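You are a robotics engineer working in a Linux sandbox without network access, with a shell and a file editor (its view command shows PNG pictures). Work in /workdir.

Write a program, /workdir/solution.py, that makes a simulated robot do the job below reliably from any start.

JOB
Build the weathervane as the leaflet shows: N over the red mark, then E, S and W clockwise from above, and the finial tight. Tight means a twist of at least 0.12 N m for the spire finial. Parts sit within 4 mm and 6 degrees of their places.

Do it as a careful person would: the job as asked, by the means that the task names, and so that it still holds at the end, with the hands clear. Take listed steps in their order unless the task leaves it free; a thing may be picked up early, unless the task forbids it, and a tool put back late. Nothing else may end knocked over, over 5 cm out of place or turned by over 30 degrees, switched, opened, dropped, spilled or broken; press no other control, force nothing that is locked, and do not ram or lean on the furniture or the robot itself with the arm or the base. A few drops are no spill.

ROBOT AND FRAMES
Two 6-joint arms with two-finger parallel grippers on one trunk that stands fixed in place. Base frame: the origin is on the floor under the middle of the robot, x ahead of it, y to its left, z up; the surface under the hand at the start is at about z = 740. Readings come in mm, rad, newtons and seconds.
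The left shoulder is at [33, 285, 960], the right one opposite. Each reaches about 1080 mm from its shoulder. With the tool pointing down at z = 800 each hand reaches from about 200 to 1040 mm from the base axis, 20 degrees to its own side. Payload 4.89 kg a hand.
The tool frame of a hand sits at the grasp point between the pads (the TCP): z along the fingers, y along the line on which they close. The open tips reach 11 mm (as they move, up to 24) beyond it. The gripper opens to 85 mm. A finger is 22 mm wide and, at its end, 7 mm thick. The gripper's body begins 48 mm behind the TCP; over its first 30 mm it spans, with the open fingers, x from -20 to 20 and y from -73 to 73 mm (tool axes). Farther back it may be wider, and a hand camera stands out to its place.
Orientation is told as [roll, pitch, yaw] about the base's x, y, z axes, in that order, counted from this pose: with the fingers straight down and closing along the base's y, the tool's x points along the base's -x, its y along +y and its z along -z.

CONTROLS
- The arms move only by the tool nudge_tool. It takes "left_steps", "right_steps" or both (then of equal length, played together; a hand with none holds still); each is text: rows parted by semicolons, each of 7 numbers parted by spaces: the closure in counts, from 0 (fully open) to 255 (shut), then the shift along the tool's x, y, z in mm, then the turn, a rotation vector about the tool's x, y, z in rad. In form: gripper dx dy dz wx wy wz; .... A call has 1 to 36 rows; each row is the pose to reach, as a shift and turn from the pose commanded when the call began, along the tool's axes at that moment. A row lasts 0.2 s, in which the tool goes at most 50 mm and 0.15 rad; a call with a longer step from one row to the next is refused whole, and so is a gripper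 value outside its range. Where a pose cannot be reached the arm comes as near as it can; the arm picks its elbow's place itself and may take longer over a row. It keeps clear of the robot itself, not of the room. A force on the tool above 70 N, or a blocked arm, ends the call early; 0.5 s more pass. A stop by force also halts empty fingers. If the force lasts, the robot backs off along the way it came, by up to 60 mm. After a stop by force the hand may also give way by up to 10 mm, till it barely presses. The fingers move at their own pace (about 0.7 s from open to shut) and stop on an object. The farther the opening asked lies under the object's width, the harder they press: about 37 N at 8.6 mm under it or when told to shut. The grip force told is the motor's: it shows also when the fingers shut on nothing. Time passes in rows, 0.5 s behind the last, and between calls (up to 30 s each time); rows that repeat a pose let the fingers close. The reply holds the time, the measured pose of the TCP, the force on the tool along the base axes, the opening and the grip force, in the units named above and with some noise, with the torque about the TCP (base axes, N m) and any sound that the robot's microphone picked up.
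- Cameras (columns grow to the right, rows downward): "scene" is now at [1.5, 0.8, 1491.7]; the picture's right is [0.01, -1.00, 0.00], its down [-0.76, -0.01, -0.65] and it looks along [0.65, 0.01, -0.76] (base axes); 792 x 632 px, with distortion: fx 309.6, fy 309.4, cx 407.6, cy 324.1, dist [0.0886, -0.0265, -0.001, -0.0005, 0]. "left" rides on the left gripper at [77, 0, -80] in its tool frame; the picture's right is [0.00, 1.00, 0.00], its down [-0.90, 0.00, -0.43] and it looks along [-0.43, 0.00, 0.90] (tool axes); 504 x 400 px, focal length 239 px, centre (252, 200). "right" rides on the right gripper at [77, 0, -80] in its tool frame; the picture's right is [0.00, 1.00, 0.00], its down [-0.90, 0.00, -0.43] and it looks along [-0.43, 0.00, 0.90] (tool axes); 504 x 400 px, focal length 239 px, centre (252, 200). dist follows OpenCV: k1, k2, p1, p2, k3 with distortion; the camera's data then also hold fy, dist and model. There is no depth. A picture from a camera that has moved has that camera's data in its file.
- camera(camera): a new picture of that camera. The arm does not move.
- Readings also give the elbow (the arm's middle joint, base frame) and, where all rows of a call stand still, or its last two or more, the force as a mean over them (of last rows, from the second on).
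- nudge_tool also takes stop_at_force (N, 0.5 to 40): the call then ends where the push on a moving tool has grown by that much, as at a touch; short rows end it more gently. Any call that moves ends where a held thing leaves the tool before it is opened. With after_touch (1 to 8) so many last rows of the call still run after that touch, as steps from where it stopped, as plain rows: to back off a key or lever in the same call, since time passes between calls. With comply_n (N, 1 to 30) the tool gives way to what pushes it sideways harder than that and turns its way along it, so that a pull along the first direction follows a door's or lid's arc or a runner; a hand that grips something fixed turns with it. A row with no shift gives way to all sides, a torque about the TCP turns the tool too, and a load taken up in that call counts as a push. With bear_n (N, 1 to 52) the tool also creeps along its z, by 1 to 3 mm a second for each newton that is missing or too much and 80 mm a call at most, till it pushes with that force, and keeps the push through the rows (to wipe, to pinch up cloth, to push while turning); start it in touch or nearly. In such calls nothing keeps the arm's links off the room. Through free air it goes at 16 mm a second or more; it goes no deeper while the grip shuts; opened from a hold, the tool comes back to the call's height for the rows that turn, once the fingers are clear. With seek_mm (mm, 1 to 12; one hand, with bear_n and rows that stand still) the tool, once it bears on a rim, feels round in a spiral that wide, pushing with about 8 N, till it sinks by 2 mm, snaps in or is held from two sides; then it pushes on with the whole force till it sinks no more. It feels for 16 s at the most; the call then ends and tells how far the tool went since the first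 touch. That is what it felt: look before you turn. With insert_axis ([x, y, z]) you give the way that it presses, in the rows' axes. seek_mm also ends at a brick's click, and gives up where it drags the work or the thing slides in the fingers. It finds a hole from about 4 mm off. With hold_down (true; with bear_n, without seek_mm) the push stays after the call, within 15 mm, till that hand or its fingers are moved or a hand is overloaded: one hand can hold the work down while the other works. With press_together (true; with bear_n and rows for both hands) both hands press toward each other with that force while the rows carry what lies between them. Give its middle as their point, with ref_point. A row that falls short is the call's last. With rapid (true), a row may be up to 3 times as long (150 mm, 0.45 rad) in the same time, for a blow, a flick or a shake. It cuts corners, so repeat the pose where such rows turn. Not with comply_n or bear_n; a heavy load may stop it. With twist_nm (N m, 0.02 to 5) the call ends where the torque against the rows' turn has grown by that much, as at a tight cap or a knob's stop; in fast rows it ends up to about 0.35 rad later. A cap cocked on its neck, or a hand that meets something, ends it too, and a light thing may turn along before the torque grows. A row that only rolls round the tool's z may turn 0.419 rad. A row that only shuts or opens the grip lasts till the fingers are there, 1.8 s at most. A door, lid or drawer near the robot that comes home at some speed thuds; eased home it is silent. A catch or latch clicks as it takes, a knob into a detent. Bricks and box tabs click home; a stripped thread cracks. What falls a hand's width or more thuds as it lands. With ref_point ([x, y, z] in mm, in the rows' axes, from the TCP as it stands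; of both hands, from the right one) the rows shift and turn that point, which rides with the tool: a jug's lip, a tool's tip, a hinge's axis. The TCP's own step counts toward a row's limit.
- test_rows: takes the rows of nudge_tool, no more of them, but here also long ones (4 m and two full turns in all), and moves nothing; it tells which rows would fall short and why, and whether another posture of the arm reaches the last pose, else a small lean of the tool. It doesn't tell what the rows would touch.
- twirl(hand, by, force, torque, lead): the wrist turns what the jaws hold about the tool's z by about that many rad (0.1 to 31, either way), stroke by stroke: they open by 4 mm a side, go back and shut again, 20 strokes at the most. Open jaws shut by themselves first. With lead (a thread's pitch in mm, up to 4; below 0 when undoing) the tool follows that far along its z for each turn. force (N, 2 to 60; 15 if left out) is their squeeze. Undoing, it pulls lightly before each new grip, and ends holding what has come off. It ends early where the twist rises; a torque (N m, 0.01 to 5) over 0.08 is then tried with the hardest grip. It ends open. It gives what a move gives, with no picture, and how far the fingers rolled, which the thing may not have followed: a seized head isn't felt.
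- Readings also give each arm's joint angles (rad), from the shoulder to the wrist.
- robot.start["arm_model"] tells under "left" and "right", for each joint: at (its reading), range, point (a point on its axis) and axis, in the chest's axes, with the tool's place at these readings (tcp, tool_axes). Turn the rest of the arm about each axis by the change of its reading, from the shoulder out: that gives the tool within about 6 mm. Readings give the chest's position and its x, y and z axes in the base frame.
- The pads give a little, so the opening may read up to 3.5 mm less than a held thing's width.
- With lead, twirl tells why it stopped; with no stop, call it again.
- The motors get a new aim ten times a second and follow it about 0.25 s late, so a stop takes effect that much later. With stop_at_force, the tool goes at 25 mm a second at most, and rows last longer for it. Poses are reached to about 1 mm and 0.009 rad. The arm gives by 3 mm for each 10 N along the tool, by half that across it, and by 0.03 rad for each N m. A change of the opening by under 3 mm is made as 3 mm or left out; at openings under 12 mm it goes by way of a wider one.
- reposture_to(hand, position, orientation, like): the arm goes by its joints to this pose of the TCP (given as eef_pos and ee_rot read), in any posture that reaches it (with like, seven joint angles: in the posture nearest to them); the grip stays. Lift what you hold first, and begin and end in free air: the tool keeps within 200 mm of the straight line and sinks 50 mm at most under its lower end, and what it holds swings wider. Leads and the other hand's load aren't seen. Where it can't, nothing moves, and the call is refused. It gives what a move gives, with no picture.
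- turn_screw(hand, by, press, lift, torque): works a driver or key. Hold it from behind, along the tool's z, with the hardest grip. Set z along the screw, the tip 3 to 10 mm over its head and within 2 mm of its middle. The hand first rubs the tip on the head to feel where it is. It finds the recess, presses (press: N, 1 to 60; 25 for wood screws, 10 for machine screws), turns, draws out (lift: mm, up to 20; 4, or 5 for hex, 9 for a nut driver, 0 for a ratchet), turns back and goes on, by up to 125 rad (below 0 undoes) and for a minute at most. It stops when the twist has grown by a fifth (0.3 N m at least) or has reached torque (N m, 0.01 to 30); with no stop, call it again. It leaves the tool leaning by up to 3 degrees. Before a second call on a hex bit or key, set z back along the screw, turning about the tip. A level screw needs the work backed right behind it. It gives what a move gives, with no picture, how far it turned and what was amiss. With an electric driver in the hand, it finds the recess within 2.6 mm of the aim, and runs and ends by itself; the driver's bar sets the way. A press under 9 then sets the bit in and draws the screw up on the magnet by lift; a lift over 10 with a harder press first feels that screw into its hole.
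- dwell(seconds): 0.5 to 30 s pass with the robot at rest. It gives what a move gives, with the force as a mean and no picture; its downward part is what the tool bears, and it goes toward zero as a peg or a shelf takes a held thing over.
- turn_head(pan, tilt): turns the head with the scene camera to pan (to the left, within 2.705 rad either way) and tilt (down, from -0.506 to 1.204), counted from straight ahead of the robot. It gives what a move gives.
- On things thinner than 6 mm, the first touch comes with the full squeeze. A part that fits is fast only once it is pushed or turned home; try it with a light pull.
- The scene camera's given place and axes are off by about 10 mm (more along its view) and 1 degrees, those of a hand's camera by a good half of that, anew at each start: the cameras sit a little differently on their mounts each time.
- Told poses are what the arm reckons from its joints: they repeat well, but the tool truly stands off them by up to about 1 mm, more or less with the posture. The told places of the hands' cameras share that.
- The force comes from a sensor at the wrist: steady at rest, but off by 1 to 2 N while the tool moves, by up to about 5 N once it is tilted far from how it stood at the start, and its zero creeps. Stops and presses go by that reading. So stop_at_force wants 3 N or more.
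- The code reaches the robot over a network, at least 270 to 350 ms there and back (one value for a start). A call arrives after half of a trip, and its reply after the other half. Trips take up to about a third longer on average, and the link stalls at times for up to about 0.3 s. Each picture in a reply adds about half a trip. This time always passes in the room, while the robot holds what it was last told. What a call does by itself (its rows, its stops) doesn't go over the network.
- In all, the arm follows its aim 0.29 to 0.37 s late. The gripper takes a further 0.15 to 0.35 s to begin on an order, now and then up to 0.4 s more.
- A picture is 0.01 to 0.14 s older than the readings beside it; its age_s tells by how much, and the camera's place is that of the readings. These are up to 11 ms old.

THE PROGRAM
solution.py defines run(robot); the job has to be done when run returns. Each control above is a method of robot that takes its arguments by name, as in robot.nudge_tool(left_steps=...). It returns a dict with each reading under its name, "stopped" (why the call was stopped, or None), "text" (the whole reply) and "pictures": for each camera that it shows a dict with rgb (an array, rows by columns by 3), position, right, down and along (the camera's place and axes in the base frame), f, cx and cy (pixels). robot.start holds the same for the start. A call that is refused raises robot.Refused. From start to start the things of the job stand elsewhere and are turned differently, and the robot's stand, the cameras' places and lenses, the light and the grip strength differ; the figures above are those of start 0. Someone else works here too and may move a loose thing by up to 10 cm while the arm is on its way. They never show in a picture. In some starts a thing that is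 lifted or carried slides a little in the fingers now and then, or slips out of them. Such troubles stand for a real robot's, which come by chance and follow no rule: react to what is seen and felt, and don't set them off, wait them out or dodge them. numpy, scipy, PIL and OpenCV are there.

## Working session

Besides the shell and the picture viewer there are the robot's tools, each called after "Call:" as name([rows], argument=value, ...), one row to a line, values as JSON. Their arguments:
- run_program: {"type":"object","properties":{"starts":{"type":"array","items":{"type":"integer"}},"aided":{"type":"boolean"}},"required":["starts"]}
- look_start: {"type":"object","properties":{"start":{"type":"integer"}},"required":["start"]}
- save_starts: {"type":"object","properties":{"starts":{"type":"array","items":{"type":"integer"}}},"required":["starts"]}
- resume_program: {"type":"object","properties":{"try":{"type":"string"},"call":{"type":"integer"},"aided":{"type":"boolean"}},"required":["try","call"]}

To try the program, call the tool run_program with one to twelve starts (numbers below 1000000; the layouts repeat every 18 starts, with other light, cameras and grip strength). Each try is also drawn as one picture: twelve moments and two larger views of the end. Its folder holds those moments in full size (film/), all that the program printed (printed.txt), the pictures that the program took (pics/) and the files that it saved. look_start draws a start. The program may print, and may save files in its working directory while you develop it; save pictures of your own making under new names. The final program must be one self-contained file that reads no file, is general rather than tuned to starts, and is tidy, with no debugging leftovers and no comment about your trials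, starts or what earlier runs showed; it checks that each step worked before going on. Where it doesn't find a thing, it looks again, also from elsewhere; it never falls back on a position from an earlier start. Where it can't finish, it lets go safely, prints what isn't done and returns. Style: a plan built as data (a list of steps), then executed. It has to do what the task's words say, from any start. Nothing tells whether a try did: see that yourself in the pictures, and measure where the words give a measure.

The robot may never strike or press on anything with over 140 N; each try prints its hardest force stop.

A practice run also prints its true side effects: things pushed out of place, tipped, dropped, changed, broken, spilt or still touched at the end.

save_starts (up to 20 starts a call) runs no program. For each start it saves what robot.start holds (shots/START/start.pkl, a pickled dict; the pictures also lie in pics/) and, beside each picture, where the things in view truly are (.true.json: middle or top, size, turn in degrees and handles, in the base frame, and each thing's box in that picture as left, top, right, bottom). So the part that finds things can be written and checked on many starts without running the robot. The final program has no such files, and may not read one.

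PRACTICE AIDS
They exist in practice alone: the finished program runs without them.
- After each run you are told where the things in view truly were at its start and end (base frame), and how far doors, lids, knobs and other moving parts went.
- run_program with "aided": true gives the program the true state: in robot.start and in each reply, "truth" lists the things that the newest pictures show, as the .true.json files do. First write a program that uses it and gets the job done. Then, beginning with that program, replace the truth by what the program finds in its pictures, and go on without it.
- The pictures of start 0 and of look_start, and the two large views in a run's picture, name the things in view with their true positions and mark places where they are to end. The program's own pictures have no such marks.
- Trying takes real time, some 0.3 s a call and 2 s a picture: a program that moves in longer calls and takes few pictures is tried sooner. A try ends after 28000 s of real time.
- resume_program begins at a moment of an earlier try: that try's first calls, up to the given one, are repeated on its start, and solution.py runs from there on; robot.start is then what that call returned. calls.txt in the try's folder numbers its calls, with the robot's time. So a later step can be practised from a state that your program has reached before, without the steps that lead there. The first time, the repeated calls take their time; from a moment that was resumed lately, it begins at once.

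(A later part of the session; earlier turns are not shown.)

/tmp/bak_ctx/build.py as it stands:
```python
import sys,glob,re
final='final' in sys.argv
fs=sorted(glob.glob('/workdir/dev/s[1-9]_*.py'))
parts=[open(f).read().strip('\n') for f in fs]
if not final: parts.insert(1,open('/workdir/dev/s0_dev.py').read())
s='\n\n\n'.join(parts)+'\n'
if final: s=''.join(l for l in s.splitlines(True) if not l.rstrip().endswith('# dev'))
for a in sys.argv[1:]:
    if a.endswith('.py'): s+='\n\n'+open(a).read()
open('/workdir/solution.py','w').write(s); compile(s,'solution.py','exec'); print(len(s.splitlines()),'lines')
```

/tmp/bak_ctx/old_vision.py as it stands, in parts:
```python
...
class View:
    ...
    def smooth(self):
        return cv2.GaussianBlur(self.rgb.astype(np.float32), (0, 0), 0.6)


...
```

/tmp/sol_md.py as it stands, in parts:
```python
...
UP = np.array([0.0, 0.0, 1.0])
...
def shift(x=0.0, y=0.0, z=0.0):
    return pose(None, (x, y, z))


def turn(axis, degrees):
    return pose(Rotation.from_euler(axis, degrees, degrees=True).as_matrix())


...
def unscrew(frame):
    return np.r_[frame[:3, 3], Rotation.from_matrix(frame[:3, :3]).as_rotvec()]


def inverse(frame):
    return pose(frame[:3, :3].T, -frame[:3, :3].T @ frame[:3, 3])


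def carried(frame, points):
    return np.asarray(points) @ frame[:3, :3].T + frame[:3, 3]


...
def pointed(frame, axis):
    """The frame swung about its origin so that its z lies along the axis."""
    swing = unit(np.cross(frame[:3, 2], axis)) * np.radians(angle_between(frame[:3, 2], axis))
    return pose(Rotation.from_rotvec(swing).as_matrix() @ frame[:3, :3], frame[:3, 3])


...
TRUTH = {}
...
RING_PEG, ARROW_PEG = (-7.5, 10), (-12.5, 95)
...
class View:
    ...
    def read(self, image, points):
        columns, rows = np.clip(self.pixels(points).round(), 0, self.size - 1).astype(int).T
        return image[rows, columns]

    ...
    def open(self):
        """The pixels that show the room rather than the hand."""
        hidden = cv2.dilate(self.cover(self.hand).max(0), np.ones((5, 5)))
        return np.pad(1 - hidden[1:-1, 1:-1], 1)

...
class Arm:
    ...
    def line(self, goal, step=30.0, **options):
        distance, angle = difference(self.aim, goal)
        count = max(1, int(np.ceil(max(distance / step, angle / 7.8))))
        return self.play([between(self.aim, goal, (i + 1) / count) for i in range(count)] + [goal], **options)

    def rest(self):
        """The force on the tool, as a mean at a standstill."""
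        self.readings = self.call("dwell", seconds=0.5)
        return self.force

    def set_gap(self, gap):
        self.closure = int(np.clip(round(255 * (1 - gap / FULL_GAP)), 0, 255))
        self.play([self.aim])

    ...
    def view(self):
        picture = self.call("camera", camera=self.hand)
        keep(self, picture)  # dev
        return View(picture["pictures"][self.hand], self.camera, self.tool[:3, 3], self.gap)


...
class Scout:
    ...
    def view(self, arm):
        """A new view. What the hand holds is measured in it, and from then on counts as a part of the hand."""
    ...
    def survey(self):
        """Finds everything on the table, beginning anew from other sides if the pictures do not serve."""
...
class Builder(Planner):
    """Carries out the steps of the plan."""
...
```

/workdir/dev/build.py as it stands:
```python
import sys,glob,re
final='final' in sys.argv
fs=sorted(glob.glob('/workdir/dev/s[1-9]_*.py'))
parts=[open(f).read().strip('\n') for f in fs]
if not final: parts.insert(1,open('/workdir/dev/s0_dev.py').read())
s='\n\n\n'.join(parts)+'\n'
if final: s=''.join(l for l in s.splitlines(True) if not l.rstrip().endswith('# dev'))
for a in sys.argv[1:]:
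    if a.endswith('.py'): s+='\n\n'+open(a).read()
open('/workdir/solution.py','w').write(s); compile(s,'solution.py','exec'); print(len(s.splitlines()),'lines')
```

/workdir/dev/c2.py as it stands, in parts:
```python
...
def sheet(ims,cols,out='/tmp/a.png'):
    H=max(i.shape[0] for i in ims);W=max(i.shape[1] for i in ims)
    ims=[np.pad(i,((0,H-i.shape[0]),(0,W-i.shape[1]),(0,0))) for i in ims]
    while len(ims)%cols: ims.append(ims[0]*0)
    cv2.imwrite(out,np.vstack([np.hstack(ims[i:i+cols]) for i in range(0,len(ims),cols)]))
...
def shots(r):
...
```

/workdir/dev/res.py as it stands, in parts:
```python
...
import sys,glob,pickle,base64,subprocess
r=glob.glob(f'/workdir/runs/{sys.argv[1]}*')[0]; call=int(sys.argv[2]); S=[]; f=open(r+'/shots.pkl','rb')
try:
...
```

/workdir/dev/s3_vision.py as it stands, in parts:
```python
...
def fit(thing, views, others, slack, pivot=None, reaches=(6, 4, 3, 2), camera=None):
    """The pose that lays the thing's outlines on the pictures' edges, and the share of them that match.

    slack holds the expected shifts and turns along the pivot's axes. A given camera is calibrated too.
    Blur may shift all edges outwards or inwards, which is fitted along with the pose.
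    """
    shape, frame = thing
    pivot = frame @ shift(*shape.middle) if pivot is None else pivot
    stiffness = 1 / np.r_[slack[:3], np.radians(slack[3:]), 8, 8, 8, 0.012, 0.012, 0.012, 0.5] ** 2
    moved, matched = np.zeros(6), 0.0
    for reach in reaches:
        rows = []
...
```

```bash
cd /workdir/dev; cat > digest.py <<'E'
"""python digest.py RUNPREFIX: notable lines of the logs"""
import sys,glob,re,numpy as np
for d in sorted(glob.glob(f'/workdir/runs/{sys.argv[1]}*')):
    L=open(d+'/log.txt').read().splitlines(); print('==',d.split('/')[-1],len(L))
    for l in L:
        t=l.split(' ',1)[1].strip(); show=False
        if re.match(r'TROUBLE|MISS|HANDOVER|no way|put STOP|slid|shown|load hidden|(left|right) LOST',t): show=True
        m=re.match(r'(update \d|load \d|before|check) (-?[\d.]+)',t)
        if m and float(m[2])<(0.42 if t[0]!='c' else 0.35): show=True
        m=re.match(r'(held|final|update|hub)\b.* d\[([^\]]*)\] tilt (\d+)/(\d+) yaw (-?[\d.]+)',t)
        if m:
            e=np.array(m[2].split(),float)
            if np.hypot(*e[:2])>1.6 or abs(e[2])>3.2 or abs(float(m[5]))>2.5 or (abs(int(m[3])-int(m[4]))>4 and int(m[3])+int(m[4])<170): show=True
        m=re.match(r'lower \w+ \[([^\]]*)\] \[([^\]]*)\]',t)
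        if m:
            f,e=(np.array(x.split(),float) for x in m.groups())
            if np.hypot(*f[:2])>7 or f[2]>16 or e[2]>4: show=True
        if t.startswith('calibrate') and float(t.split()[3])<0.8: show=True
        if t.startswith('find'):
            mm=re.search(r'\] \[([^\]]*)\]',t)
            if not mm or min(np.array(mm[1].split(),float))<0.45: show=True
        if show: print('  ',re.sub(r'\s+',' ',l)[:150])
E
python digest.py 026; cat /tmp/md_all.txt | cut -c1-420
```

```text
== 026_start59 175
   [5] find ['foot'] [0.4] ['foot d[ 1. -3.8 -0.3] tilt 0/0 yaw 0.9']
   [5] find ['leaflet'] [0.4] ['leaflet d[ 4.6 0.5 -0.5] tilt 0/0 yaw 0.7']
   [40] update 2 0.70 [1. 2.1] E d[ 24. -122.9 -0.1] tilt 2/2 yaw 0.2
   [72] load 1 0.32 [-0.2 -0.1 0.2 0. 0.2 0. ]
   [73] load 1 0.15 [-0.1 -0. -0. -0. 0.2 0. ]
   [87] lower True [ 0.4 -0.9 0.7] [-0.3 0.2 6.8]
== 026_start64 203
   [5] find ['foot'] [0.3] ['foot d[ 2.2 -2.4 -0.5] tilt 0/0 yaw -0.4']
   [17] calibrate left 6 0.78 [-3.3 3.1 4.6 0. -0.1 0.5] foot d[-0.2 0.1 -0.2] tilt 0/0 yaw -0.2
   [28] put STOPOVER [420. 440. 740.] 0 0 [0. 0.]
   [68] load 1 0.05 [ 0. 0. 0.6 0. 0. -0. ]
   [68] slid 0.74 [ 0. -0.2 9.6 0. 4.9 -0. ]
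   [70] shown small globe d[ 0. -0.5 0.1] tilt 5/7 yaw 0.0
   [71] held small globe d[-0.3 -0. 0.2] tilt 0/9 yaw 0.0
   [71] lower True [ 1. 0.1 -0.5] [-0.5 0.4 67.2]
   [71] lower True [ 1.7 0. -0.2] [-0.1 0.3 66.6]
   [71] MISS
   [73] shown small globe d[-0.4 -0.5 -0.2] tilt 0/5 yaw 0.0
   [74] held small globe d[-0.4 0.2 0.2] tilt 0/5 yaw 0.0
   [80] load 1 0.18 [-0.2 -0.1 -0.4 0. 0.3 0. ]
   [81] load 1 0.24 [-0.1 -0. -0.5 0. 0.2 0. ]
   [95] lower True [ 0. -0.7 0.7] [-0.1 -0.3 7. ]
== 026_start65 227
   [5] find ['foot'] [0.3] ['foot d[ 0.7 -7. 0.1] tilt 0/0 yaw -0.2']
   [5] find ['leaflet'] [0.3] ['leaflet d[ 12.4 -11.4 -0.5] tilt 0/0 yaw -1.2']
   [17] find ['leaflet'] [0.4] ['leaflet d[ 2.3 -0.7 -0.3] tilt 0/0 yaw -0.0']
   [27] final [0.1 0.2] hub d[-0.3 -0.1 -0.3] tilt 17/17 yaw -2.6
   [29] update 1 0.40 [0.4 0. ] foot d[-0.1 0.6 -0.3] tilt 0/0 yaw -0.0
   [56] right LOST 0.00 [ 742.6 -119.1 893.5] stopped in row 4 (right hand): the held thing left the tool; the commanded pose is now the measured one
   [56] TROUBLE the part left the fingers
   [66] put STOPOVER [540. 360. 746.] 0 90 [0. 0.]
   [67] slid 0.73 [-0.4 -0.4 1.7 0. -1.2 -0.1]
   [72] HANDOVER [461.9 2.4 842.7] W d[ 0. 0.3 -0. ] tilt 45/45 yaw 0.2
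   [88] load 1 0.17 [-0.1 -0.1 0.2 -0. 0.1 -0. ]
   [101] put STOPOVER [540. 360. 740.] 0 0 [0. 0.]
   [107] lower True [-1.5 0.7 1.5] [0. 0.2 6.5]
== 026_start66 180
   [71] load 1 0.29 [-0. -0.1 0.8 -0. 0.3 0. ]
   [78] slid 0.71 [ 0. -0.3 1.5 -0.1 6.7 -0.1]
   [80] shown arrow d[ 0.1 -0.7 0.4] tilt 3/4 yaw 0.3
   [88] lower True [-1. -0.3 -0.4] [ 0.5 -0. 7.2]
```

```bash
cd /tmp; for f in $(ls -tr od*.txt); do grep -v "^Fitting" $f | tail -n 3 | sed 's/ off .*//' | tr '\n' ' ' | sed 's/\[[^]]*\]//g' | cut -c1-330; echo; done
```

```text
DONE 1 8 hub move hub left 10.58  26.00 sl | HANDOVER  hub d  | put direct  10 calls 38 rows 280 pics 15 39s 

DONE 1 0 W move W right 53.30  36.88 sl | put STOPOVER  0 90  | TROUBLE there is no way to the place of the W | put STOPOVER  0 90  | move W right 52.70  6 slant 90 | HANDOVER  W d t | put direct  8 calls 57 rows 374 pics 23 75s 

DONE 1 11 S move S right 30.29  11.80 sla | put STOPOVER  0 90  | move S right 56.46  6 slant 90 | HANDOVER  S d | put direct  10 calls 51 rows 327 pics 20 56s 

DONE 1 46 small globe move small globe left 44.28  3 | put STOPOVER  117 81  | move small globe left 47.79  39  | put direct  2 calls 46 rows 307 pics 20 45s 

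DONE 1 25 arrow move arrow left 31.40  33.30 s | put STOPOVER  0 90  | move arrow left 56.74  6 slant 9 | HANDOVER  arrow d 17 calls 51 rows 313 pics 20 70s 

DONE 1 49 ring move ring left 13.32  12.00 sl | put STOPOVER  0 90  | move ring left 68.96  22 slant  | put direct  17 calls 42 rows 247 pics 18 85s 

DONE 1 15 hub move hub left 6.06  26.00 slan | HANDOVER  hub d ti | put direct  4 calls 38 rows 279 pics 15 36s 

DONE 1 30 E move E right 35.00  30.40 sla | put STOPOVER  120 90  | move E left 54.29  6 slant 90 | HANDOVER  E d ti | put direct  5 calls 53 rows 368 pics 20 71s 

DONE 1 37 E move small globe left 13.23  39 sl | put STOPOVER  0 0  | move E left 63.38  6 slant 90 | HANDOVER  E d  | put direct  10 calls 59 rows 398 pics 24 105s 

DONE 1 47 S move S left 29.90  6.00 slan | HANDOVER  S d t | put direct  1 calls 38 rows 278 pics 15 35s 

DONE 1 51 E move E right 28.45  11.80 sla | put STOPOVER  60 90  | move E right 67.85  6 slant 90 | HANDOVER  E d | put STOPOVER  180 0  | move E left 56.88  12 slant 8 | put direct  17 calls 68 rows 446 pics 25 43s 

DONE 2 2 W move W right 24.39  6.00 slant | HANDOVER  W d t | put direct  9 calls 36 rows 243 pics 15 22s 

DONE 2 4 ring move ring left 11.18  12.00 sl | put STOPOVER  0 90  | move ring left 71.43  22 slant  | put direct  7 calls 42 rows 239 pics 18 62s 

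DONE 2 5 W move W right 21.19  12.00 slant  | put STOPOVER  180 165  | move W left 7.39  4.80 slant 165 | HANDOVER  W d 9 calls 52 rows 335 pics 20 82s 

DONE 2 9 finial move finial left 24.96  22.80 sl | put STOPOVER  0 90  | move finial left 77.01  23 slan | put STOPOVER  0 0  | move finial left 33.02  23 slant  | put direct  10 calls 60 rows 326 pics 23 56s 

DONE 2 12 hub move hub left 7.41  26.00 slan | HANDOVER  hub d  | put direct  13 calls 39 rows 288 pics 15 30s 

DONE 2 14 ring TROUBLE the ring is not where it was | TROUBLE the ring is not where it was | move ring left 28.73  22.00 sla | put STOPOVER  -120 25  | move ring left 31.53  22 slant 2 | put direct  15 calls 87 rows 657 pics 52 126s 

DONE 2 16 large globe move large globe right 14.03  56 | put direct  6 calls 37 rows 277 pics 18 18s 

DONE 2 21 small globe move small globe left 60.32  39 | put STOPOVER  -97 114  | move small globe left 27.75  39  | put direct  6 calls 46 rows 311 pics 20 54s 

DONE 2 22 arrow move arrow left 48.26  33.30  | put STOPOVER  0 90  | move arrow left 56.90  6 slant 9 | HANDOVER  arrow d 17 calls 51 rows 302 pics 20 66s 

DONE 2 32 E move E right 21.52  6.00 sla | HANDOVER  E d til | put direct  6 calls 39 rows 266 pics 15 22s 

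DONE 2 33 S move S right 41.38  29.80 sl | put STOPOVER  0 90  | move S left 57.99  6 slant 90 | HANDOVER  S d t | put direct  11 calls 56 rows 372 pics 20 52s 

DONE 2 35 N move N right 24.61  6.00 sla | HANDOVER  N d  | put direct  13 calls 35 rows 238 pics 15 34s 

DONE 2 36 finial move finial left 24.24  22.80 s | put STOPOVER  120 90  | move finial left 72.76  23 slan | put STOPOVER  0 0  | move finial left 36.89  23 slant  | put direct  1 calls 63 rows 361 pics 23 106s 

DONE 2 37 E move E left 30.82  27.50 slant | TROUBLE the E could not be gripped | move E right 31.69  27.50 slan | TROUBLE the E could not be gripped | move E right 32.90  27.50 slan | TROUBLE the E could not be gripped | move E left 33.53  27.50 slant | put STOPOVER  0 90  | move E right 56.90  6 slant 90 | HANDOVER  E d til | 

DONE 2 43 finial move finial right 28.80  22.21  | put STOPOVER  -0 120  | move finial left 69.43  23 slant 90 | put STOPOVER  180 90  | move finial left 74.43  23 slan | put STOPOVER  0 0  | move finial left 34.16  23 slant  | put direct  0 calls 75 rows 403 pics 28 175s 

DONE 2 45 N move N left 24.89  11.80 slan | put STOPOVER  -60 90  | move N left 58.68  6 slant 90 | HANDOVER  N d ti | put direct  10 calls 53 rows 332 pics 20 43s 
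```

Call:
run_program(starts=[68,69,70,71], aided=true)

```text
start 68: the program ran to its end; ended at 950 s after 336 calls; force stops 0; side effects: none; picture: runs/027_start68/film.png
truly, at the start (base frame, mm): weathervane foot middle [718.0, -81.0, 850.0], turned -75.0 degrees; large globe middle [571.0, -48.0, 766.0], turned 56.0 degrees; compass hub middle [569.0, 345.0, 765.0], turned 10.0 degrees; small globe middle [920.0, 180.0, 758.0], turned 157.0 degrees; nylon bearing ring middle [722.0, 278.0, 774.0], turned -71.0 degrees; wind arrow middle [798.0, 316.0, 793.0], turned -71.0 degrees; north arm middle [713.0, -367.0, 789.0], turned -56.0 degrees; east arm middle [518.0, -345.0, 789.0], turned -56.0 degrees; south arm middle [588.0, -450.0, 789.0], turned -56.0 degrees; west arm middle [644.0, -264.0, 789.0], turned -56.0 degrees; spire finial middle [665.0, 93.0, 762.0], turned -47.0 degrees; letter board middle [613.0, -352.0, 758.0], turned -56.0 degrees; globe board middle [715.0, 268.0, 766.0], turned -71.0 degrees; weathervane leaflet middle [983.0, -390.0, 873.0], turned -90.0 degrees
truly, at the end (base frame, mm): weathervane foot middle [718.0, -81.0, 850.0], turned -75.0 degrees; large globe middle [718.0, -81.0, 816.0], turned 44.0 degrees; compass hub middle [718.0, -81.0, 855.0], turned -167.0 degrees; small globe middle [718.0, -81.0, 886.0], turned 126.0 degrees; nylon bearing ring middle [718.0, -81.0, 910.0], turned -120.0 degrees; wind arrow middle [716.0, -76.0, 937.0], turned -74.0 degrees; north arm middle [734.0, -148.0, 876.0], turned -77.0 degrees; east arm middle [651.0, -97.0, 876.0], turned -167.0 degrees; south arm middle [702.0, -14.0, 876.0], turned 103.0 degrees; west arm middle [786.0, -65.0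, 876.0], turned 13.0 degrees; spire finial middle [718.0, -81.0, 972.0], turned -1.0 degrees
The weathervane is built and its finial is tight.

start 69: the program ran to its end; ended at 1160 s after 408 calls; force stops 0; side effects: none; picture: runs/027_start69/film.png
truly, at the start (base frame, mm): weathervane foot middle [655.0, 97.0, 850.0], turned 180.0 degrees; large globe middle [518.0, 42.0, 766.0], turned -14.0 degrees; compass hub middle [590.0, 350.0, 753.0], turned -118.0 degrees; small globe middle [751.0, -47.0, 758.0], turned -142.0 degrees; nylon bearing ring middle [772.0, 338.0, 774.0], turned -102.0 degrees; wind arrow middle [857.0, 330.0, 793.0], turned -102.0 degrees; north arm middle [775.0, -362.0, 789.0], turned -106.0 degrees; east arm middle [665.0, -200.0, 789.0], turned -106.0 degrees; south arm middle [630.0, -320.0, 789.0], turned -106.0 degrees; west arm middle [809.0, -243.0, 789.0], turned -106.0 degrees; spire finial middle [647.0, -41.0, 762.0], turned 56.0 degrees; globe board middle [760.0, 333.0, 766.0], turned -102.0 degrees; letter board middle [721.0, -276.0, 758.0], turned -106.0 degrees
truly, at the end (base frame, mm): weathervane foot middle [655.0, 97.0, 850.0], turned 180.0 degrees; large globe middle [655.0, 96.0, 816.0], turned 13.0 degrees; compass hub middle [655.0, 97.0, 855.0], turned -91.0 degrees; small globe middle [655.0, 97.0, 886.0], turned -153.0 degrees; nylon bearing ring middle [655.0, 97.0, 910.0], turned -142.0 degrees; wind arrow middle [660.0, 97.0, 937.0], turned 180.0 degrees; north arm middle [586.0, 99.0, 876.0], turned 179.0 degrees; east arm middle [657.0, 166.0, 876.0], turned 89.0 degrees; south arm middle [724.0, 95.0, 876.0], turned -1.0 degrees; west arm middle [653.0,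 26.0, 876.0], turned -91.0 degrees; spire finial middle [655.0, 97.0, 972.0], turned -52.0 degrees
Fitting the large globe: the large globe is not where it was
Fitting the arrow: the part left the fingers
The weathervane is built and its finial is tight.

start 70: the program ran to its end; ended at 1062 s after 362 calls; force stops 0; side effects: none; picture: runs/027_start70/film.png
truly, at the start (base frame, mm): weathervane foot middle [552.0, 130.0, 850.0], turned -44.0 degrees; large globe middle [961.0, 156.0, 766.0], turned -167.0 degrees; compass hub middle [689.0, 358.0, 771.0], turned -130.0 degrees; small globe middle [704.0, 82.0, 758.0], turned 80.0 degrees; nylon bearing ring middle [810.0, 387.0, 774.0], turned -84.0 degrees; wind arrow middle [893.0, 406.0, 793.0], turned -84.0 degrees; north arm middle [848.0, -198.0, 789.0], turned -87.0 degrees; east arm middle [693.0, -79.0, 789.0], turned -87.0 degrees; south arm middle [698.0, -205.0, 789.0], turned -87.0 degrees; west arm middle [843.0, -74.0, 789.0], turned -87.0 degrees; spire finial middle [684.0, -369.0, 762.0], turned 49.0 degrees; letter board middle [770.0, -134.0, 758.0], turned -87.0 degrees; globe board middle [801.0, 379.0, 766.0], turned -84.0 degrees; weathervane leaflet middle [1076.0, -162.0, 873.0], turned -101.0 degrees
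truly, at the end (base frame, mm): weathervane foot middle [552.0, 130.0, 850.0], turned -44.0 degrees; large globe middle [553.0, 129.0, 816.0], turned 179.0 degrees; compass hub middle [552.0, 130.0, 855.0], turned -44.0 degrees; small globe middle [552.0, 130.0, 886.0], turned -177.0 degrees; nylon bearing ring middle [552.0, 130.0, 910.0], turned -100.0 degrees; wind arrow middle [548.0, 133.0, 937.0], turned -44.0 degrees; north arm middle [602.0, 82.0, 876.0], turned -44.0 degrees; east arm middle [505.0, 80.0, 876.0], turned -134.0 degrees; south arm middle [502.0, 177.0, 876.0], turned 136.0 degrees; west arm middle [601.0, 181.0, 876.0], turned 46.0 degrees; spire finial middle [552.0, 130.0, 972.0], turned 84.0 degrees
Fitting the W: the part left the fingers
The weathervane is built and its finial is tight.

start 71: the program ran to its end; ended at 1003 s after 354 calls; force stops 0; side effects: none; picture: runs/027_start71/film.png
truly, at the start (base frame, mm): weathervane foot middle [846.0, 30.0, 850.0], turned 97.0 degrees; large globe middle [738.0, 336.0, 784.0], turned 118.0 degrees; compass hub middle [476.0, 77.0, 753.0], turned -162.0 degrees; small globe middle [650.0, 367.0, 758.0], turned 47.0 degrees; nylon bearing ring middle [776.0, 282.0, 774.0], turned -73.0 degrees; wind arrow middle [855.0, 316.0, 793.0], turned -73.0 degrees; north arm middle [681.0, -238.0, 789.0], turned -57.0 degrees; east arm middle [487.0, -215.0, 789.0], turned -57.0 degrees; south arm middle [555.0, -320.0, 789.0], turned -57.0 degrees; west arm middle [613.0, -134.0, 789.0], turned -57.0 degrees; spire finial middle [574.0, 37.0, 762.0], turned -92.0 degrees; letter board middle [581.0, -223.0, 758.0], turned -57.0 degrees; globe board middle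 [769.0, 272.0, 766.0], turned -73.0 degrees; weathervane leaflet middle [875.0, -368.0, 873.0], turned -87.0 degrees
truly, at the end (base frame, mm): weathervane foot middle [846.0, 30.0, 850.0], turned 97.0 degrees; large globe middle [846.0, 30.0, 816.0], turned 102.0 degrees; compass hub middle [846.0, 30.0, 855.0], turned -84.0 degrees; small globe middle [846.0, 29.0, 886.0], turned 86.0 degrees; nylon bearing ring middle [846.0, 30.0, 910.0], turned -78.0 degrees; wind arrow middle [847.0, 24.0, 937.0], turned 97.0 degrees; north arm middle [839.0, 98.0, 876.0], turned 96.0 degrees; east arm middle [914.0, 37.0, 876.0], turned 6.0 degrees; south arm middle [853.0, -39.0, 876.0], turned -84.0 degrees; west arm middle [776.0, 22.0, 876.0], turned -174.0 degrees; spire finial middle [846.0, 30.0, 972.0], turned -89.0 degrees
Fitting the large globe: the large globe is not where it was
The weathervane is built and its finial is tight.
```

```bash
cd /workdir/dev; python digest.py 027;  for f in $(ls -tr /tmp/od*.txt | tail -5); do grep -v "^Fitting" $f | tail -n 3 | sed 's/ off .*//' | tr '\n' ' ' | sed 's/\[[^]]*\]//g' | cut -c1-330; echo; done
```

```text
== 027_start68 179
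   [5] find ['foot'] [0.4] ['foot d[ 4.3 -5.3 -0. ] tilt 0/0 yaw 0.1']
   [49] held S d[ 1.7 -0.2 0. ] tilt 2/2 yaw 0.1
   [52] update 2 0.80 [1.3 3.4] S d[0.1 1.6 0.1] tilt 2/2 yaw -0.4
   [71] load 1 0.08 [-0. 0. 0.3 0. 0.2 -0. ]
   [77] slid 0.56 [-0. -0.4 1. -0. 6.7 -0.1]
   [79] shown arrow d[-0. -0.8 -0.2] tilt 3/2 yaw -0.4
   [87] lower True [-0.6 -0.3 -0.1] [ 0.3 -0.2 6.2]
== 027_start69 235
   [5] find ['foot'] [0.3] ['foot d[10.1 0.5 0. ] tilt 0/0 yaw -0.5']
   [19] update 2 0.00 [0.8 0.4] large globe d[ 9.4 56. -0.2] tilt 3/0 yaw 0.0
   [21] update 2 0.00 [1.1 0.2] large globe d[ 9.2 56.1 -1.2] tilt 2/0 yaw 0.0
   [21] TROUBLE the large globe is not where it was
   [29] update 2 0.86 [2.3 0.4] large globe d[-0.3 1.7 1.6] tilt 2/0 yaw 0.0
   [29] update 2 0.86 [1.9 2.2] large globe d[-0.3 1.6 1.7] tilt 2/0 yaw 0.0
   [30] final [0.1 0.5] large globe d[-0.4 1.8 0. ] tilt 0/0 yaw 0.0
   [31] held large globe d[-0.3 1.6 2.5] tilt 0/1 yaw 0.0
   [33] shown large globe d[0.2 1.7 0.4] tilt 0/2 yaw 0.0
   [34] held large globe d[-0.4 2.3 1.4] tilt 0/1 yaw 0.0
   [34] update 1 0.77 [1.2 0.1] foot d[-0.2 1.9 0. ] tilt 0/0 yaw -0.5
   [36] update 2 0.59 [2.7 0.8] large globe d[-1.5 2.4 2.2] tilt 1/0 yaw 0.0
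   [38] update 2 0.83 [3.2 1.1] hub d[-1.3 1.3 2.4] tilt 1/0 yaw 0.4
   [39] final [0.3 0.8] hub d[-1.4 1.1 2.6] tilt 0/0 yaw 0.4
   [40] held hub d[-2.4 0.5 2.2] tilt 0/0 yaw -0.9
   [41] held hub d[-2.9 1.5 2.1] tilt 0/0 yaw -0.5
   [41] update 1 0.68 [0.5 0.1] foot d[ 0.1 1.6 -0.2] tilt 0/0 yaw -0.6
   [41] lower True [-2.8 0.1 -1.3] [ -1.7 -0.4 108.4]
   [41] lower True [-7.7 0.2 -1. ] [-1.9 -0.1 22.7]
   [41] lower True [-2. 0.3 -0.5] [-2.4 -0.2 10.1]
   [43] update 2 0.74 [3. 0.7] hub d[-1.3 1.8 2.6] tilt 1/0 yaw -0.4
   [80] update 2 0.64 [2.2 3.3] ring d[-1.2 1.8 1.4] tilt 1/0 yaw 0.0
   [81] final [0.3 1.9] ring d[-1.1 1.8 1.6] tilt 1/0 yaw 0.0
   [82] load 1 0.38 [-0.1 0.1 -0.3 -0. 0.6 0. ]
   [83] load 1 0.34 [-0.1 0. -0.8 0. 0.1 0. ]
   [85] update 2 0.77 [1.8 1.4] ring d[-0.1 1.7 1.4] tilt 0/0 yaw 0.0
   [89] held arrow d[-1.5 0.6 -0.6] tilt 5/2 yaw 0.1
   [90] load 1 0.07 [ 0.2 -0.1 1.5 -0. -3.7 -0.1]
   [90] slid 0.51 [ -0.1 0. -0.9 -0.3 -59.9 0.4]
   [90] held arrow d[-10.8 1. 13.4] tilt 64/61 yaw 0.5
   [90] left LOST 0.00 [ 551.7 115.4 1047.2] stopped in row 4 (left hand): the held thing left the tool; the commanded pose is now the measured one
   [90] TROUBLE the part left the fingers
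   [96] check 0.16 globe board d[-29.7 15.7 -15. ] tilt 0/4 yaw 87.1
   [96] find ['arrow'] [0.4] ['arrow d[ 0.9 1.4 -3.6] tilt 31/33 yaw -0.3']
   [100] held arrow d[-1.6 1.5 -0.8] tilt 35/33 yaw 0.3
   [101] held arrow d[-1.6 1.7 -0. ] tilt 2/2 yaw -0.4
   [103] update 2 0.55 [1.6 0.4] arrow d[-0.9 1.9 -1.2] tilt 0/0 yaw -0.6
   [107] held finial d[-1. -0.3 3.7] tilt 2/0 yaw 0.0
   [107] put STOPOVER [840. 420. 740.] 0 0 [0. 0.]
   [108] held finial d[-1.6 1. 3.5] tilt 0/3 yaw 0.0
   [113] held finial d[-0.3 1.9 1.7] tilt 0/1 yaw 0.0
   [113] lower True [ 0. -0.2 1.5] [-0.2 0.8 7.9]
   [115] update 2 0.91 [2.5 1.5] finial d[-1.1 1.9 2.2] tilt 0/0 yaw 0.0
   [117] update 2 0.82 [1.6 2.4] W d[0.6 1.5 0.4] tilt 2/2 yaw -0.2
== 027_start70 192
   [5] find ['foot'] [0.4] ['foot d[ 0.5 -0.3 -0.5] tilt 0/0 yaw 0.5']
   [19] update 2 0.84 [4.7 7.1] large globe d[-0. 0.5 -0.2] tilt 38/0 yaw 0.0
   [55] right LOST 0.00 [841.2 -48.1 829.7] stopped in row 3 (right hand): the held thing left the tool; the commanded pose is now the measured one
   [55] TROUBLE the part left the fingers
   [79] load 1 0.38 [-0.3 -0. 0.2 -0. 0.4 -0. ]
   [80] load 1 0.26 [-0.2 -0. -0.2 -0. 0.2 -0. ]
   [88] shown arrow d[-0.3 0.3 -1. ] tilt 2/2 yaw 0.3
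   [96] lower True [-0.1 0.1 1.5] [0.2 0.2 6.8]
== 027_start71 190
   [5] find ['foot'] [0.4] ['foot d[-5.8 -4.4 0.1] tilt 0/0 yaw -0.2']
   [19] update 2 0.00 [1.6 0.4] large globe d[ 9.8 51. -0.1] tilt 1/0 yaw 0.0
   [21] update 2 0.01 [2.5 1. ] large globe d[ 9.5 52.6 1.5] tilt 1/0 yaw 0.0
   [21] TROUBLE the large globe is not where it was
   [29] update 2 0.89 [2.3 4.7] large globe d[ 0. -0.3 0.3] tilt 105/0 yaw 0.0
   [80] load 1 0.39 [-0.2 -0.1 -0.4 0. 0.8 -0. ]
   [95] lower True [ 0.6 -0.2 1.8] [-0.1 0.1 5.6]
DONE 2 49 small globe move small globe left 58.11  3 | put STOPOVER  -20 129  | move small globe left 21.45  39  | put direct  6 calls 58 rows 490 pics 27 56s 

DONE 1 1 small globe move small globe left 16.02  39 sl | put STOPOVER  0 0  | move small globe left 30.11  39  | put direct  0 calls 45 rows 298 pics 18 47s 

DONE 1 3 arrow move arrow left 48.52  6 slant 9 | HANDOVER  arrow d 5 calls 35 rows 219 pics 15 32s 

DONE 1 14 large globe move large globe left 17.07  56  | put direct  3 calls 36 rows 308 pics 17 19s 

DONE 2 26 E move E right 51.39  12 slant 9 | put STOPOVER  0 90  | move E right 54.73  6 slant 90 | HANDOVER  E d | put direct  14 calls 51 rows 325 pics 20 113s 
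```

```bash
cd /workdir/dev; sed 's/  */ /g' ../runs/027_start69/log.txt | cut -c1-200 | grep -n "find\|calib\|table\|check\|board" | head -70
```

```text
1:[5] find ['foot'] [0.3] ['foot d[10.1 0.5 0. ] tilt 0/0 yaw -0.5']
2:[5] find ['leaflet'] [0.5] ['leaflet d[ 0.1 1.3 -0.5] tilt 0/0 yaw -0.1']
3:[5] table [ 320. -604. 1198. 700.]
4:[11] calibrate right 6 0.94 [ 2.5 4. 6.7 -0. -0.7 0. ] foot d[-0.2 -0.1 0.5] tilt 0/0 yaw -0.3
5:[17] calibrate left 6 0.85 [-4.2 -5. -0.7 0.6 0.5 0.1] foot d[-0. 0.7 0. ] tilt 0/0 yaw -0.4
6:[17] find ['leaflet'] [0.6] ['leaflet d[ 5. -0.6 -0.3] tilt 0/0 yaw 0.2']
7:[17] find ['globe board'] [0.9] ['globe board d[ 0.6 0.5 -7. ] tilt 0/0 yaw -0.5']
8:[17] find ['letter board'] [0.8] ['letter board d[ 0.3 -1.2 -0.1] tilt 0/0 yaw -0.0']
9:[17] find ['arrow'] [0.7] ['arrow d[ 1. 0.9 -1.8] tilt 3/2 yaw -0.8']
10:[17] find ['N', 'E', 'S', 'W'] [0.7 0.7 0.6 0.7] ['N d[-0.3 -0. 1.3] tilt 2/2 yaw -0.7', 'E d[ 0.2 -0.1 0.7] tilt 2/2 yaw 0.1', 'W d[ 0. -0.2 0.7] tilt 2/2 yaw -0.0', 'S d[ 0.2 -1.1 0.7] tilt 2/2 yaw 
11:[17] find ['hub'] [0.8] ['hub d[ 0.2 0.7 -0.2] tilt 0/0 yaw 0.3']
12:[17] find ['large globe'] [0.8] ['large globe d[-0.3 0.5 -0.4] tilt 2/0 yaw 0.0']
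13:[17] find ['small globe'] [0.8] ['small globe d[ 0.3 -0.2 0.4] tilt 3/0 yaw 0.0']
14:[17] find ['finial'] [0.9] ['finial d[0.4 0.1 0.4] tilt 1/0 yaw 0.0']
15:[17] find ['ring'] [0.8] ['ring d[ 0.2 1.1 -0.2] tilt 3/0 yaw 0.0']
19:[27] check 0.80 foot d[ 0.2 0.3 -0.1] tilt 0/0 yaw -0.3
20:[27] check 0.74 leaflet d[ 5.3 -0. -0.2] tilt 0/0 yaw 0.2
21:[27] check 0.93 globe board d[ 0.6 0.3 -7.1] tilt 0/0 yaw -0.5
22:[27] check 0.90 letter board d[ 0.6 -0.9 -0. ] tilt 0/0 yaw 0.0
23:[27] check 0.67 arrow d[ 1.4 0.8 -3. ] tilt 2/2 yaw -0.5
24:[27] check 0.73 N d[-0.3 0.4 2. ] tilt 2/2 yaw -0.6
25:[27] check 0.69 E d[0.5 0.2 0.8] tilt 2/2 yaw -0.1
26:[27] check 0.69 W d[0.2 0.1 0.9] tilt 2/2 yaw -0.0
27:[27] check 0.68 S d[ 0.5 -0.8 1.6] tilt 2/2 yaw 0.1
28:[27] check 0.84 hub d[ 0.2 0.6 -0.7] tilt 1/0 yaw 0.2
29:[27] check 0.81 small globe d[ 0.3 -0.1 0.4] tilt 2/0 yaw 0.0
30:[27] check 0.82 finial d[0.5 0.2 0.8] tilt 1/0 yaw 0.0
31:[27] check 0.76 ring d[ 0.5 1.2 -1.1] tilt 3/0 yaw 0.0
32:[27] find ['large globe'] [0.8] ['large globe d[0.1 0.1 0.2] tilt 2/0 yaw 0.0']
176:[96] check 0.74 foot d[ 0.4 0.2 -0.3] tilt 0/0 yaw -0.4
177:[96] check 0.63 leaflet d[ 3.6 -1.3 -0.2] tilt 0/0 yaw 0.2
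178:[96] check 0.16 globe board d[-29.7 15.7 -15. ] tilt 0/4 yaw 87.1
179:[96] find ['globe board'] [0.5] ['globe board d[ -41.8 -556.2 -15. ] tilt 0/4 yaw 141.1']
180:[96] check 0.68 letter board d[ 0.5 -1. 0. ] tilt 0/0 yaw 0.0
181:[96] check 0.86 finial d[0.4 0. 0.9] tilt 1/0 yaw 0.0
182:[96] find ['arrow'] [0.4] ['arrow d[ 0.9 1.4 -3.6] tilt 31/33 yaw -0.3']
```

View /workdir/runs/027_start69/film.png

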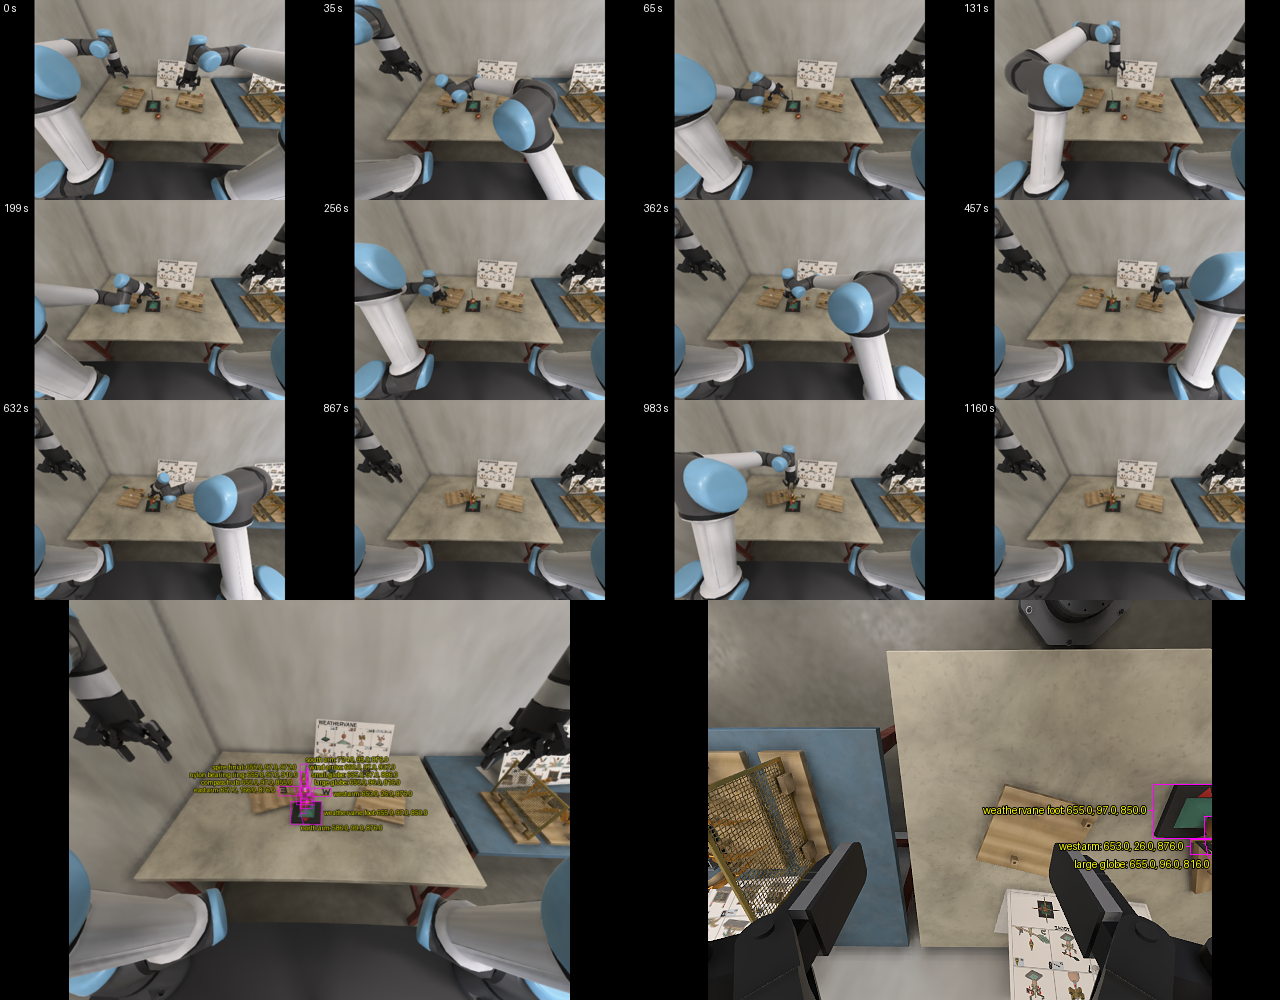

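```bash
cd /workdir/dev; sed 's/  */ /g' ../runs/027_start69/log.txt | cut -c1-160 | grep "^\[8[6-9]\]\|^\[9[0-1]\]"; cat > /tmp/g.py <<'E'
exec(open('/workdir/dev/c2.py').read()); note=print
S=shots('027_start69'); last=None
for i in range(84,len(S)):
    t=S[i].p['truth'].get('globe board'); k=(tuple(t['centre']),t['yaw'],t['tilt'])
    if k!=last: print(i,k); last=k
sheet([np.ascontiguousarray(S[i].smooth[::-1,::-1,::-1].astype(np.uint8)) for i in (88,89,90,93,94,95)],3)
E
python /tmp/g.py
```

```text
[87] update 2 0.64 [3.7 1. ] arrow d[-0.7 1.3 1.4] tilt 2/2 yaw -0.5
[87] move arrow left 18.04 [ 0. -0. 27.7] 17 slant 0
[88] before 0.77 [3.3 0.5]
[88] final [0.4 1. ] arrow d[-0.8 1.1 1.3] tilt 2/2 yaw -0.5
[88] gap 17.00 [ 0.1 -0.5 -0.1 -0.1 0.1 -0.1] [ 0.1 0.1 -0.4]
[89] load 1 0.71 [0.3 0.9 1.7 0. 2.5 0.1]
[89] held arrow d[-1.5 0.6 -0.6] tilt 5/2 yaw 0.1
[89] put direct [0. 0.]
[90] load 1 0.07 [ 0.2 -0.1 1.5 -0. -3.7 -0.1]
[90] slid 0.51 [ -0.1 0. -0.9 -0.3 -59.9 0.4]
[90] held arrow d[-10.8 1. 13.4] tilt 64/61 yaw 0.5
[90] update 1 0.71 [0.6 0. ] foot d[ 0.3 1. -0.2] tilt 0/0 yaw -0.3
[90] left LOST 0.00 [ 551.7 115.4 1047.2] stopped in row 4 (left hand): the held thing left the tool; the commanded pose is now the measured one
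[90] TROUBLE the part left the fingers
84 ((760.0, 333.0, 766.0), -102.0, 0)
89 ((761.0, 336.0, 806.0), -104.0, 3)
90 ((703.0, 214.0, 971.0), 161.0, 66)
91 ((769.0, 272.0, 774.0), -157.0, 4)
102 ((770.0, 272.0, 774.0), -157.0, 4)
```

View /tmp/a.png

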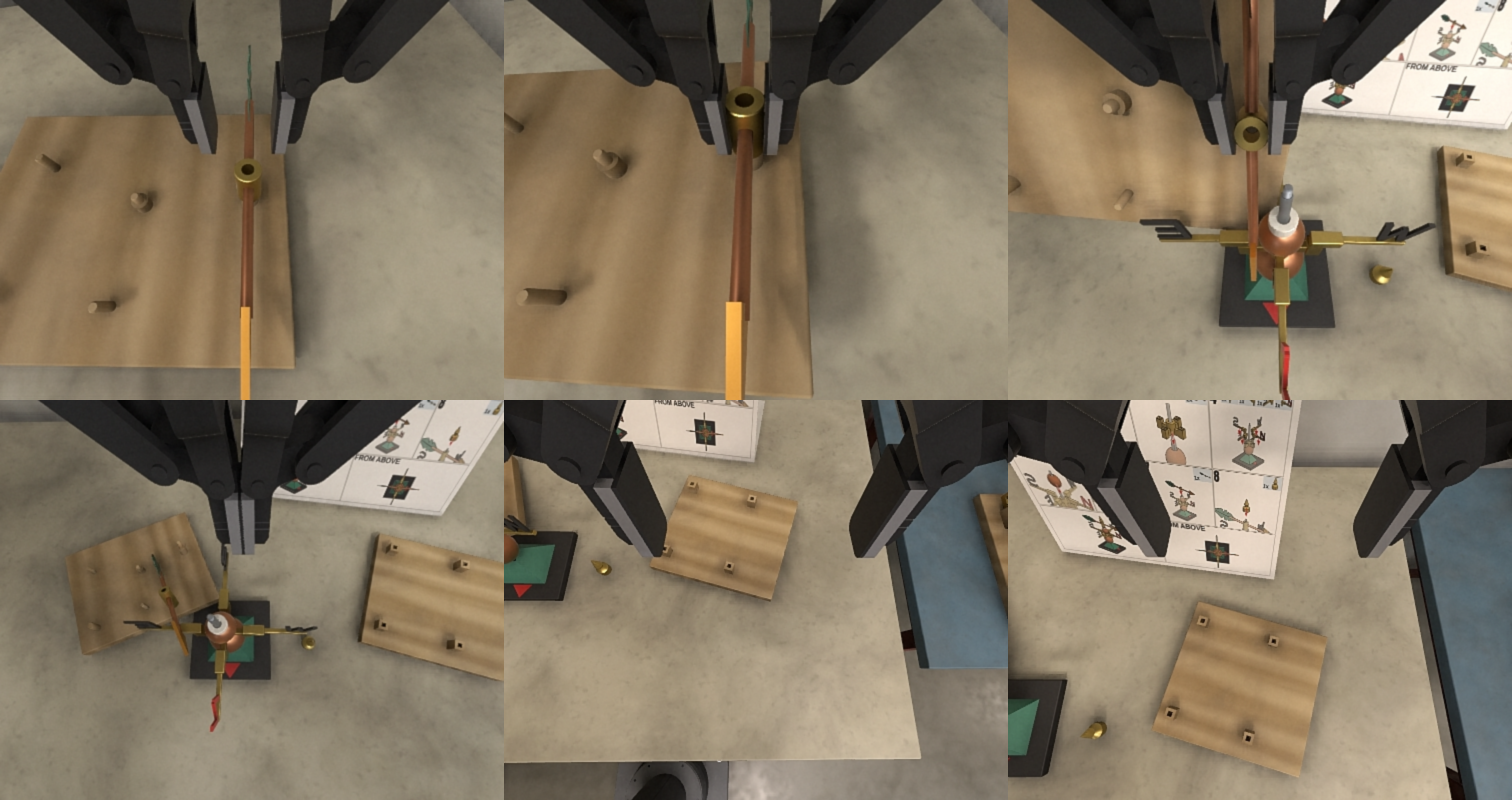

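```bash
cd /workdir/dev; grep camera ../runs/027_start69/calls.txt | sed -n '88,91p'; cat x_t3.py | head -40; cat > /tmp/g.py <<'E'
exec(open('/workdir/dev/c2.py').read()); note=print
S=shots('027_start69')
for i in (87,88,89):
    v=S[i]; print(i,v.p['tool'][:3,3],unscrew(v.p['tool']@turn('y',180))[3:]*57.3); f=v.frames.get('arrow')
    if f is not None: print(f[:3,3],f[:3,2]*57.3,f[:3,0]); b=v.frames['globe board']; print(carried(b,(*ARROW_PEG,32)))
    print(v.p['truth']['wind arrow'])
E
python /tmp/g.py
```

```text
298 717.5 s camera
301 722.1 s camera
305 731.1 s camera
307 735.3 s camera
PLAN[:]=PLAN[-1:]
_g=grips
def grips(name): return [g._replace(cost=g.cost+50*(i!=6)) for i,g in enumerate(_g(name))]
_tighten=Builder.tighten
def tighten(self,arm,step):
    def state(tag):
        arm.view(); note(tag,'finial',{k:v for k,v in TRUTH['spire finial'].items() if k in ('centre','yaw','tilt')},'foot',TRUTH['weathervane foot']['centre'],TRUTH['weathervane foot']['yaw'],'lean',angle_between(-arm.tool[:3,2],UP))
    state('start')
    _tighten(self,arm,step); state('tight')
Builder.tighten=tighten
Builder.review=lambda self: []
87 [866.7 369.2 862.6] [-0.27 -0.06 77.18]
[857.01 325.45 770.51] [ 0.08  2.84 57.23] [-0.22 -0.97  0.05]
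[856.01 325.09 772.02]
{'name': 'wind arrow', 'centre': [857.0, 330.0, 793.0], 'size': [260.0, 17.0, 41.0], 'yaw': -102.0, 'tilt': 2, 'foot_top_z': [767.0, 818.0]}
88 [855.6 329.  855.6] [-1.06  1.61 77.69]
[855.11 326.26 773.62] [ 0.46  1.89 57.27] [-0.22 -0.98  0.03]
[856.01 325.09 772.02]
{'name': 'wind arrow', 'centre': [857.0, 330.0, 793.0], 'size': [260.0, 17.0, 41.0], 'yaw': -102.0, 'tilt': 2, 'foot_top_z': [767.0, 818.0]}
89 [856.  326.1 846.4] [-0.48  2.39 77.27]
{'name': 'wind arrow', 'centre': [857.0, 330.0, 838.0], 'size': [260.0, 17.0, 41.0], 'yaw': -103.0, 'tilt': 2, 'foot_top_z': [813.0, 862.0]}
```

```bash
cd /workdir/dev; cat > /tmp/g.py <<'E'
exec(open('/workdir/dev/c2.py').read()); note=print
S=shots('027_start69'); v=S[89]
open('/workdir/dev/x_jam.py','w').write(f'''
INSIDE=shift(z=-45)@np.array({v.p['tool'].tolist()}); HELD=np.array({v.p['load'].tolist()})
def run(robot):
    b=Builder(robot); b.survey(); arm=b.arms[0]
    def st(tag,pic=False):
        f=arm.rest(); tq=np.array(arm.readings['left_ft_torque'])
        if pic: arm.view()
        print(tag,f,(tq*100).round(0),unscrew(inverse(arm.aim)@arm.tool)*[1,1,1,57,57,57],*([TRUTH['globe board']['centre'],TRUTH['globe board']['tilt'],TRUTH['wind arrow']['centre']] if pic else []))
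    arm.line(INSIDE,stop_at_force=8); st('open'); arm.set_gap(0); st('shut')
    EXP(arm,st,INSIDE@HELD)
def EXP(arm,st,frame):
    for z in (3,6,12):
        arm.line(shift(z=z)@INSIDE,15,stop_at_force=20); st(z,z==12)
    up=pointed(frame,UP)@inverse(HELD)
    arm.line(shift(z=12)@up); st('level',True)
    arm.line(shift(z=45)@up,15,stop_at_force=20); st(45,True)
''')
E
python /tmp/g.py; python res.py 027_start69 301 x_jam.py
```

```text
2099 lines
/workdir/runs/027_start69 shot 88 ['large globe', 'hub', 'N', 'E', 'S', 'W', 'small globe', 'ring']
```

Call:
resume_program(try="027_start69", call=301, aided=true)

```text
start 69: the program ran to its end; ended at 747 s after 17 calls; force stops 0; side effects: wv arrow is still touched; picture: runs/028_start69/film.png
truly, at the start (base frame, mm): weathervane foot middle [655.0, 97.0, 850.0], turned 180.0 degrees; large globe middle [518.0, 42.0, 766.0], turned -14.0 degrees; compass hub middle [590.0, 350.0, 753.0], turned -118.0 degrees; small globe middle [751.0, -47.0, 758.0], turned -142.0 degrees; nylon bearing ring middle [772.0, 338.0, 774.0], turned -102.0 degrees; wind arrow middle [857.0, 330.0, 793.0], turned -102.0 degrees; north arm middle [775.0, -362.0, 789.0], turned -106.0 degrees; east arm middle [665.0, -200.0, 789.0], turned -106.0 degrees; south arm middle [630.0, -320.0, 789.0], turned -106.0 degrees; west arm middle [809.0, -243.0, 789.0], turned -106.0 degrees; spire finial middle [647.0, -41.0, 762.0], turned 56.0 degrees; globe board middle [760.0, 333.0, 766.0], turned -102.0 degrees; letter board middle [721.0, -276.0, 758.0], turned -106.0 degrees
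truly, at the end (base frame, mm): weathervane foot middle [655.0, 97.0, 850.0], turned 180.0 degrees; large globe middle [655.0, 96.0, 816.0], turned 17.0 degrees; compass hub middle [655.0, 97.0, 855.0], turned -90.0 degrees; small globe middle [656.0, 97.0, 886.0], turned -143.0 degrees; nylon bearing ring middle [655.0, 97.0, 910.0], turned -131.0 degrees; wind arrow middle [857.0, 330.0, 838.0], turned -103.0 degrees; north arm middle [586.0, 97.0, 876.0], turned 180.0 degrees; east arm middle [656.0, 166.0, 876.0], turned 90.0 degrees; south arm middle [724.0, 96.0, 876.0], turned 0.0 degrees; west arm middle [654.0, 26.0, 876.0], turned -90.0 degrees; spire finial middle [647.0, -41.0, 762.0], turned 56.0 degrees; globe board middle [761.0, 333.0, 766.0], turned -102.0 degrees
open [-0.1  0.1  0.5] [4. 1. 0.] [ 0.5 -0.9 -0.5  0.1 -0.   0.1]
shut [-0.6  0.   0.3] [ 4. 11. -1.] [ 0.5 -0.6 -0.4  0.1 -0.   0.1]
3 [-0.3  0.1 -1.3] [ 2. -3.  0.] [ 0.6 -0.9 -0.2  0.1 -0.   0.1]
6 [ 0.1  0.  -1.3] [ 3.  4. -1.] [ 0.6 -0.9  0.1  0.1 -0.   0.1]
12 [ 0.3  0.1 -1.7] [ 2.  5. -3.] [ 0.5 -0.5 -0.2  0.1 -0.   0.1] [761.0, 333.0, 766.0] 0 [858.0, 330.0, 804.0]
level [ 0.7  0.2 -1.6] [ 1.  7. -4.] [ 0.2 -0.5  0.   0.1  0.1  0.1] [761.0, 333.0, 766.0] 0 [857.0, 330.0, 805.0]
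45 [ 0.4  0.3 -1.9] [-1.  9. -3.] [ 0.7 -0.6 -0.1  0.   0.2  0.1] [761.0, 333.0, 766.0] 0 [857.0, 330.0, 838.0]
```

```bash
cd /workdir/dev; python - <<'E'
s=open('x_jam.py').read()
s=s[:s.index("    arm.line(INSIDE,stop_at_force=8); st('open')")]+'''
    frame=INSIDE@HELD; pivot=frame@shift(z=15)
    for tag,err in (('same',np.eye(4)),('x+1.5',turn('x',1.5)),('x-1.5',turn('x',-1.5)),('x+3',turn('x',3)),('x-3',turn('x',-3)),('y+2',turn('y',2)),('y-2',turn('y',-2))):
        f=pivot@err@inverse(pivot)@frame; inside=f@inverse(HELD)
        arm.line(inside,stop_at_force=8); z=arm.rest(); arm.set_gap(0)
        def w(): return np.r_[arm.rest()-z]
        a=w(); arm.line(shift(z=12)@inside,15,stop_at_force=20); print(tag,'shut',a,'up',w(),end=' ')
        if w()[2]<-3.5:
            arm.line(shift(z=12)@pointed(f,UP)@inverse(HELD)); print('level',w(),end=' ')
        arm.line(inside,stop_at_force=8); arm.set_gap(25); print()
    st('end',True)
'''
open('x_jam.py','w').write(s)
E
python res.py 027_start69 301 x_jam.py
```

```text
2102 lines
/workdir/runs/027_start69 shot 88 ['large globe', 'hub', 'N', 'E', 'S', 'W', 'small globe', 'ring']
```

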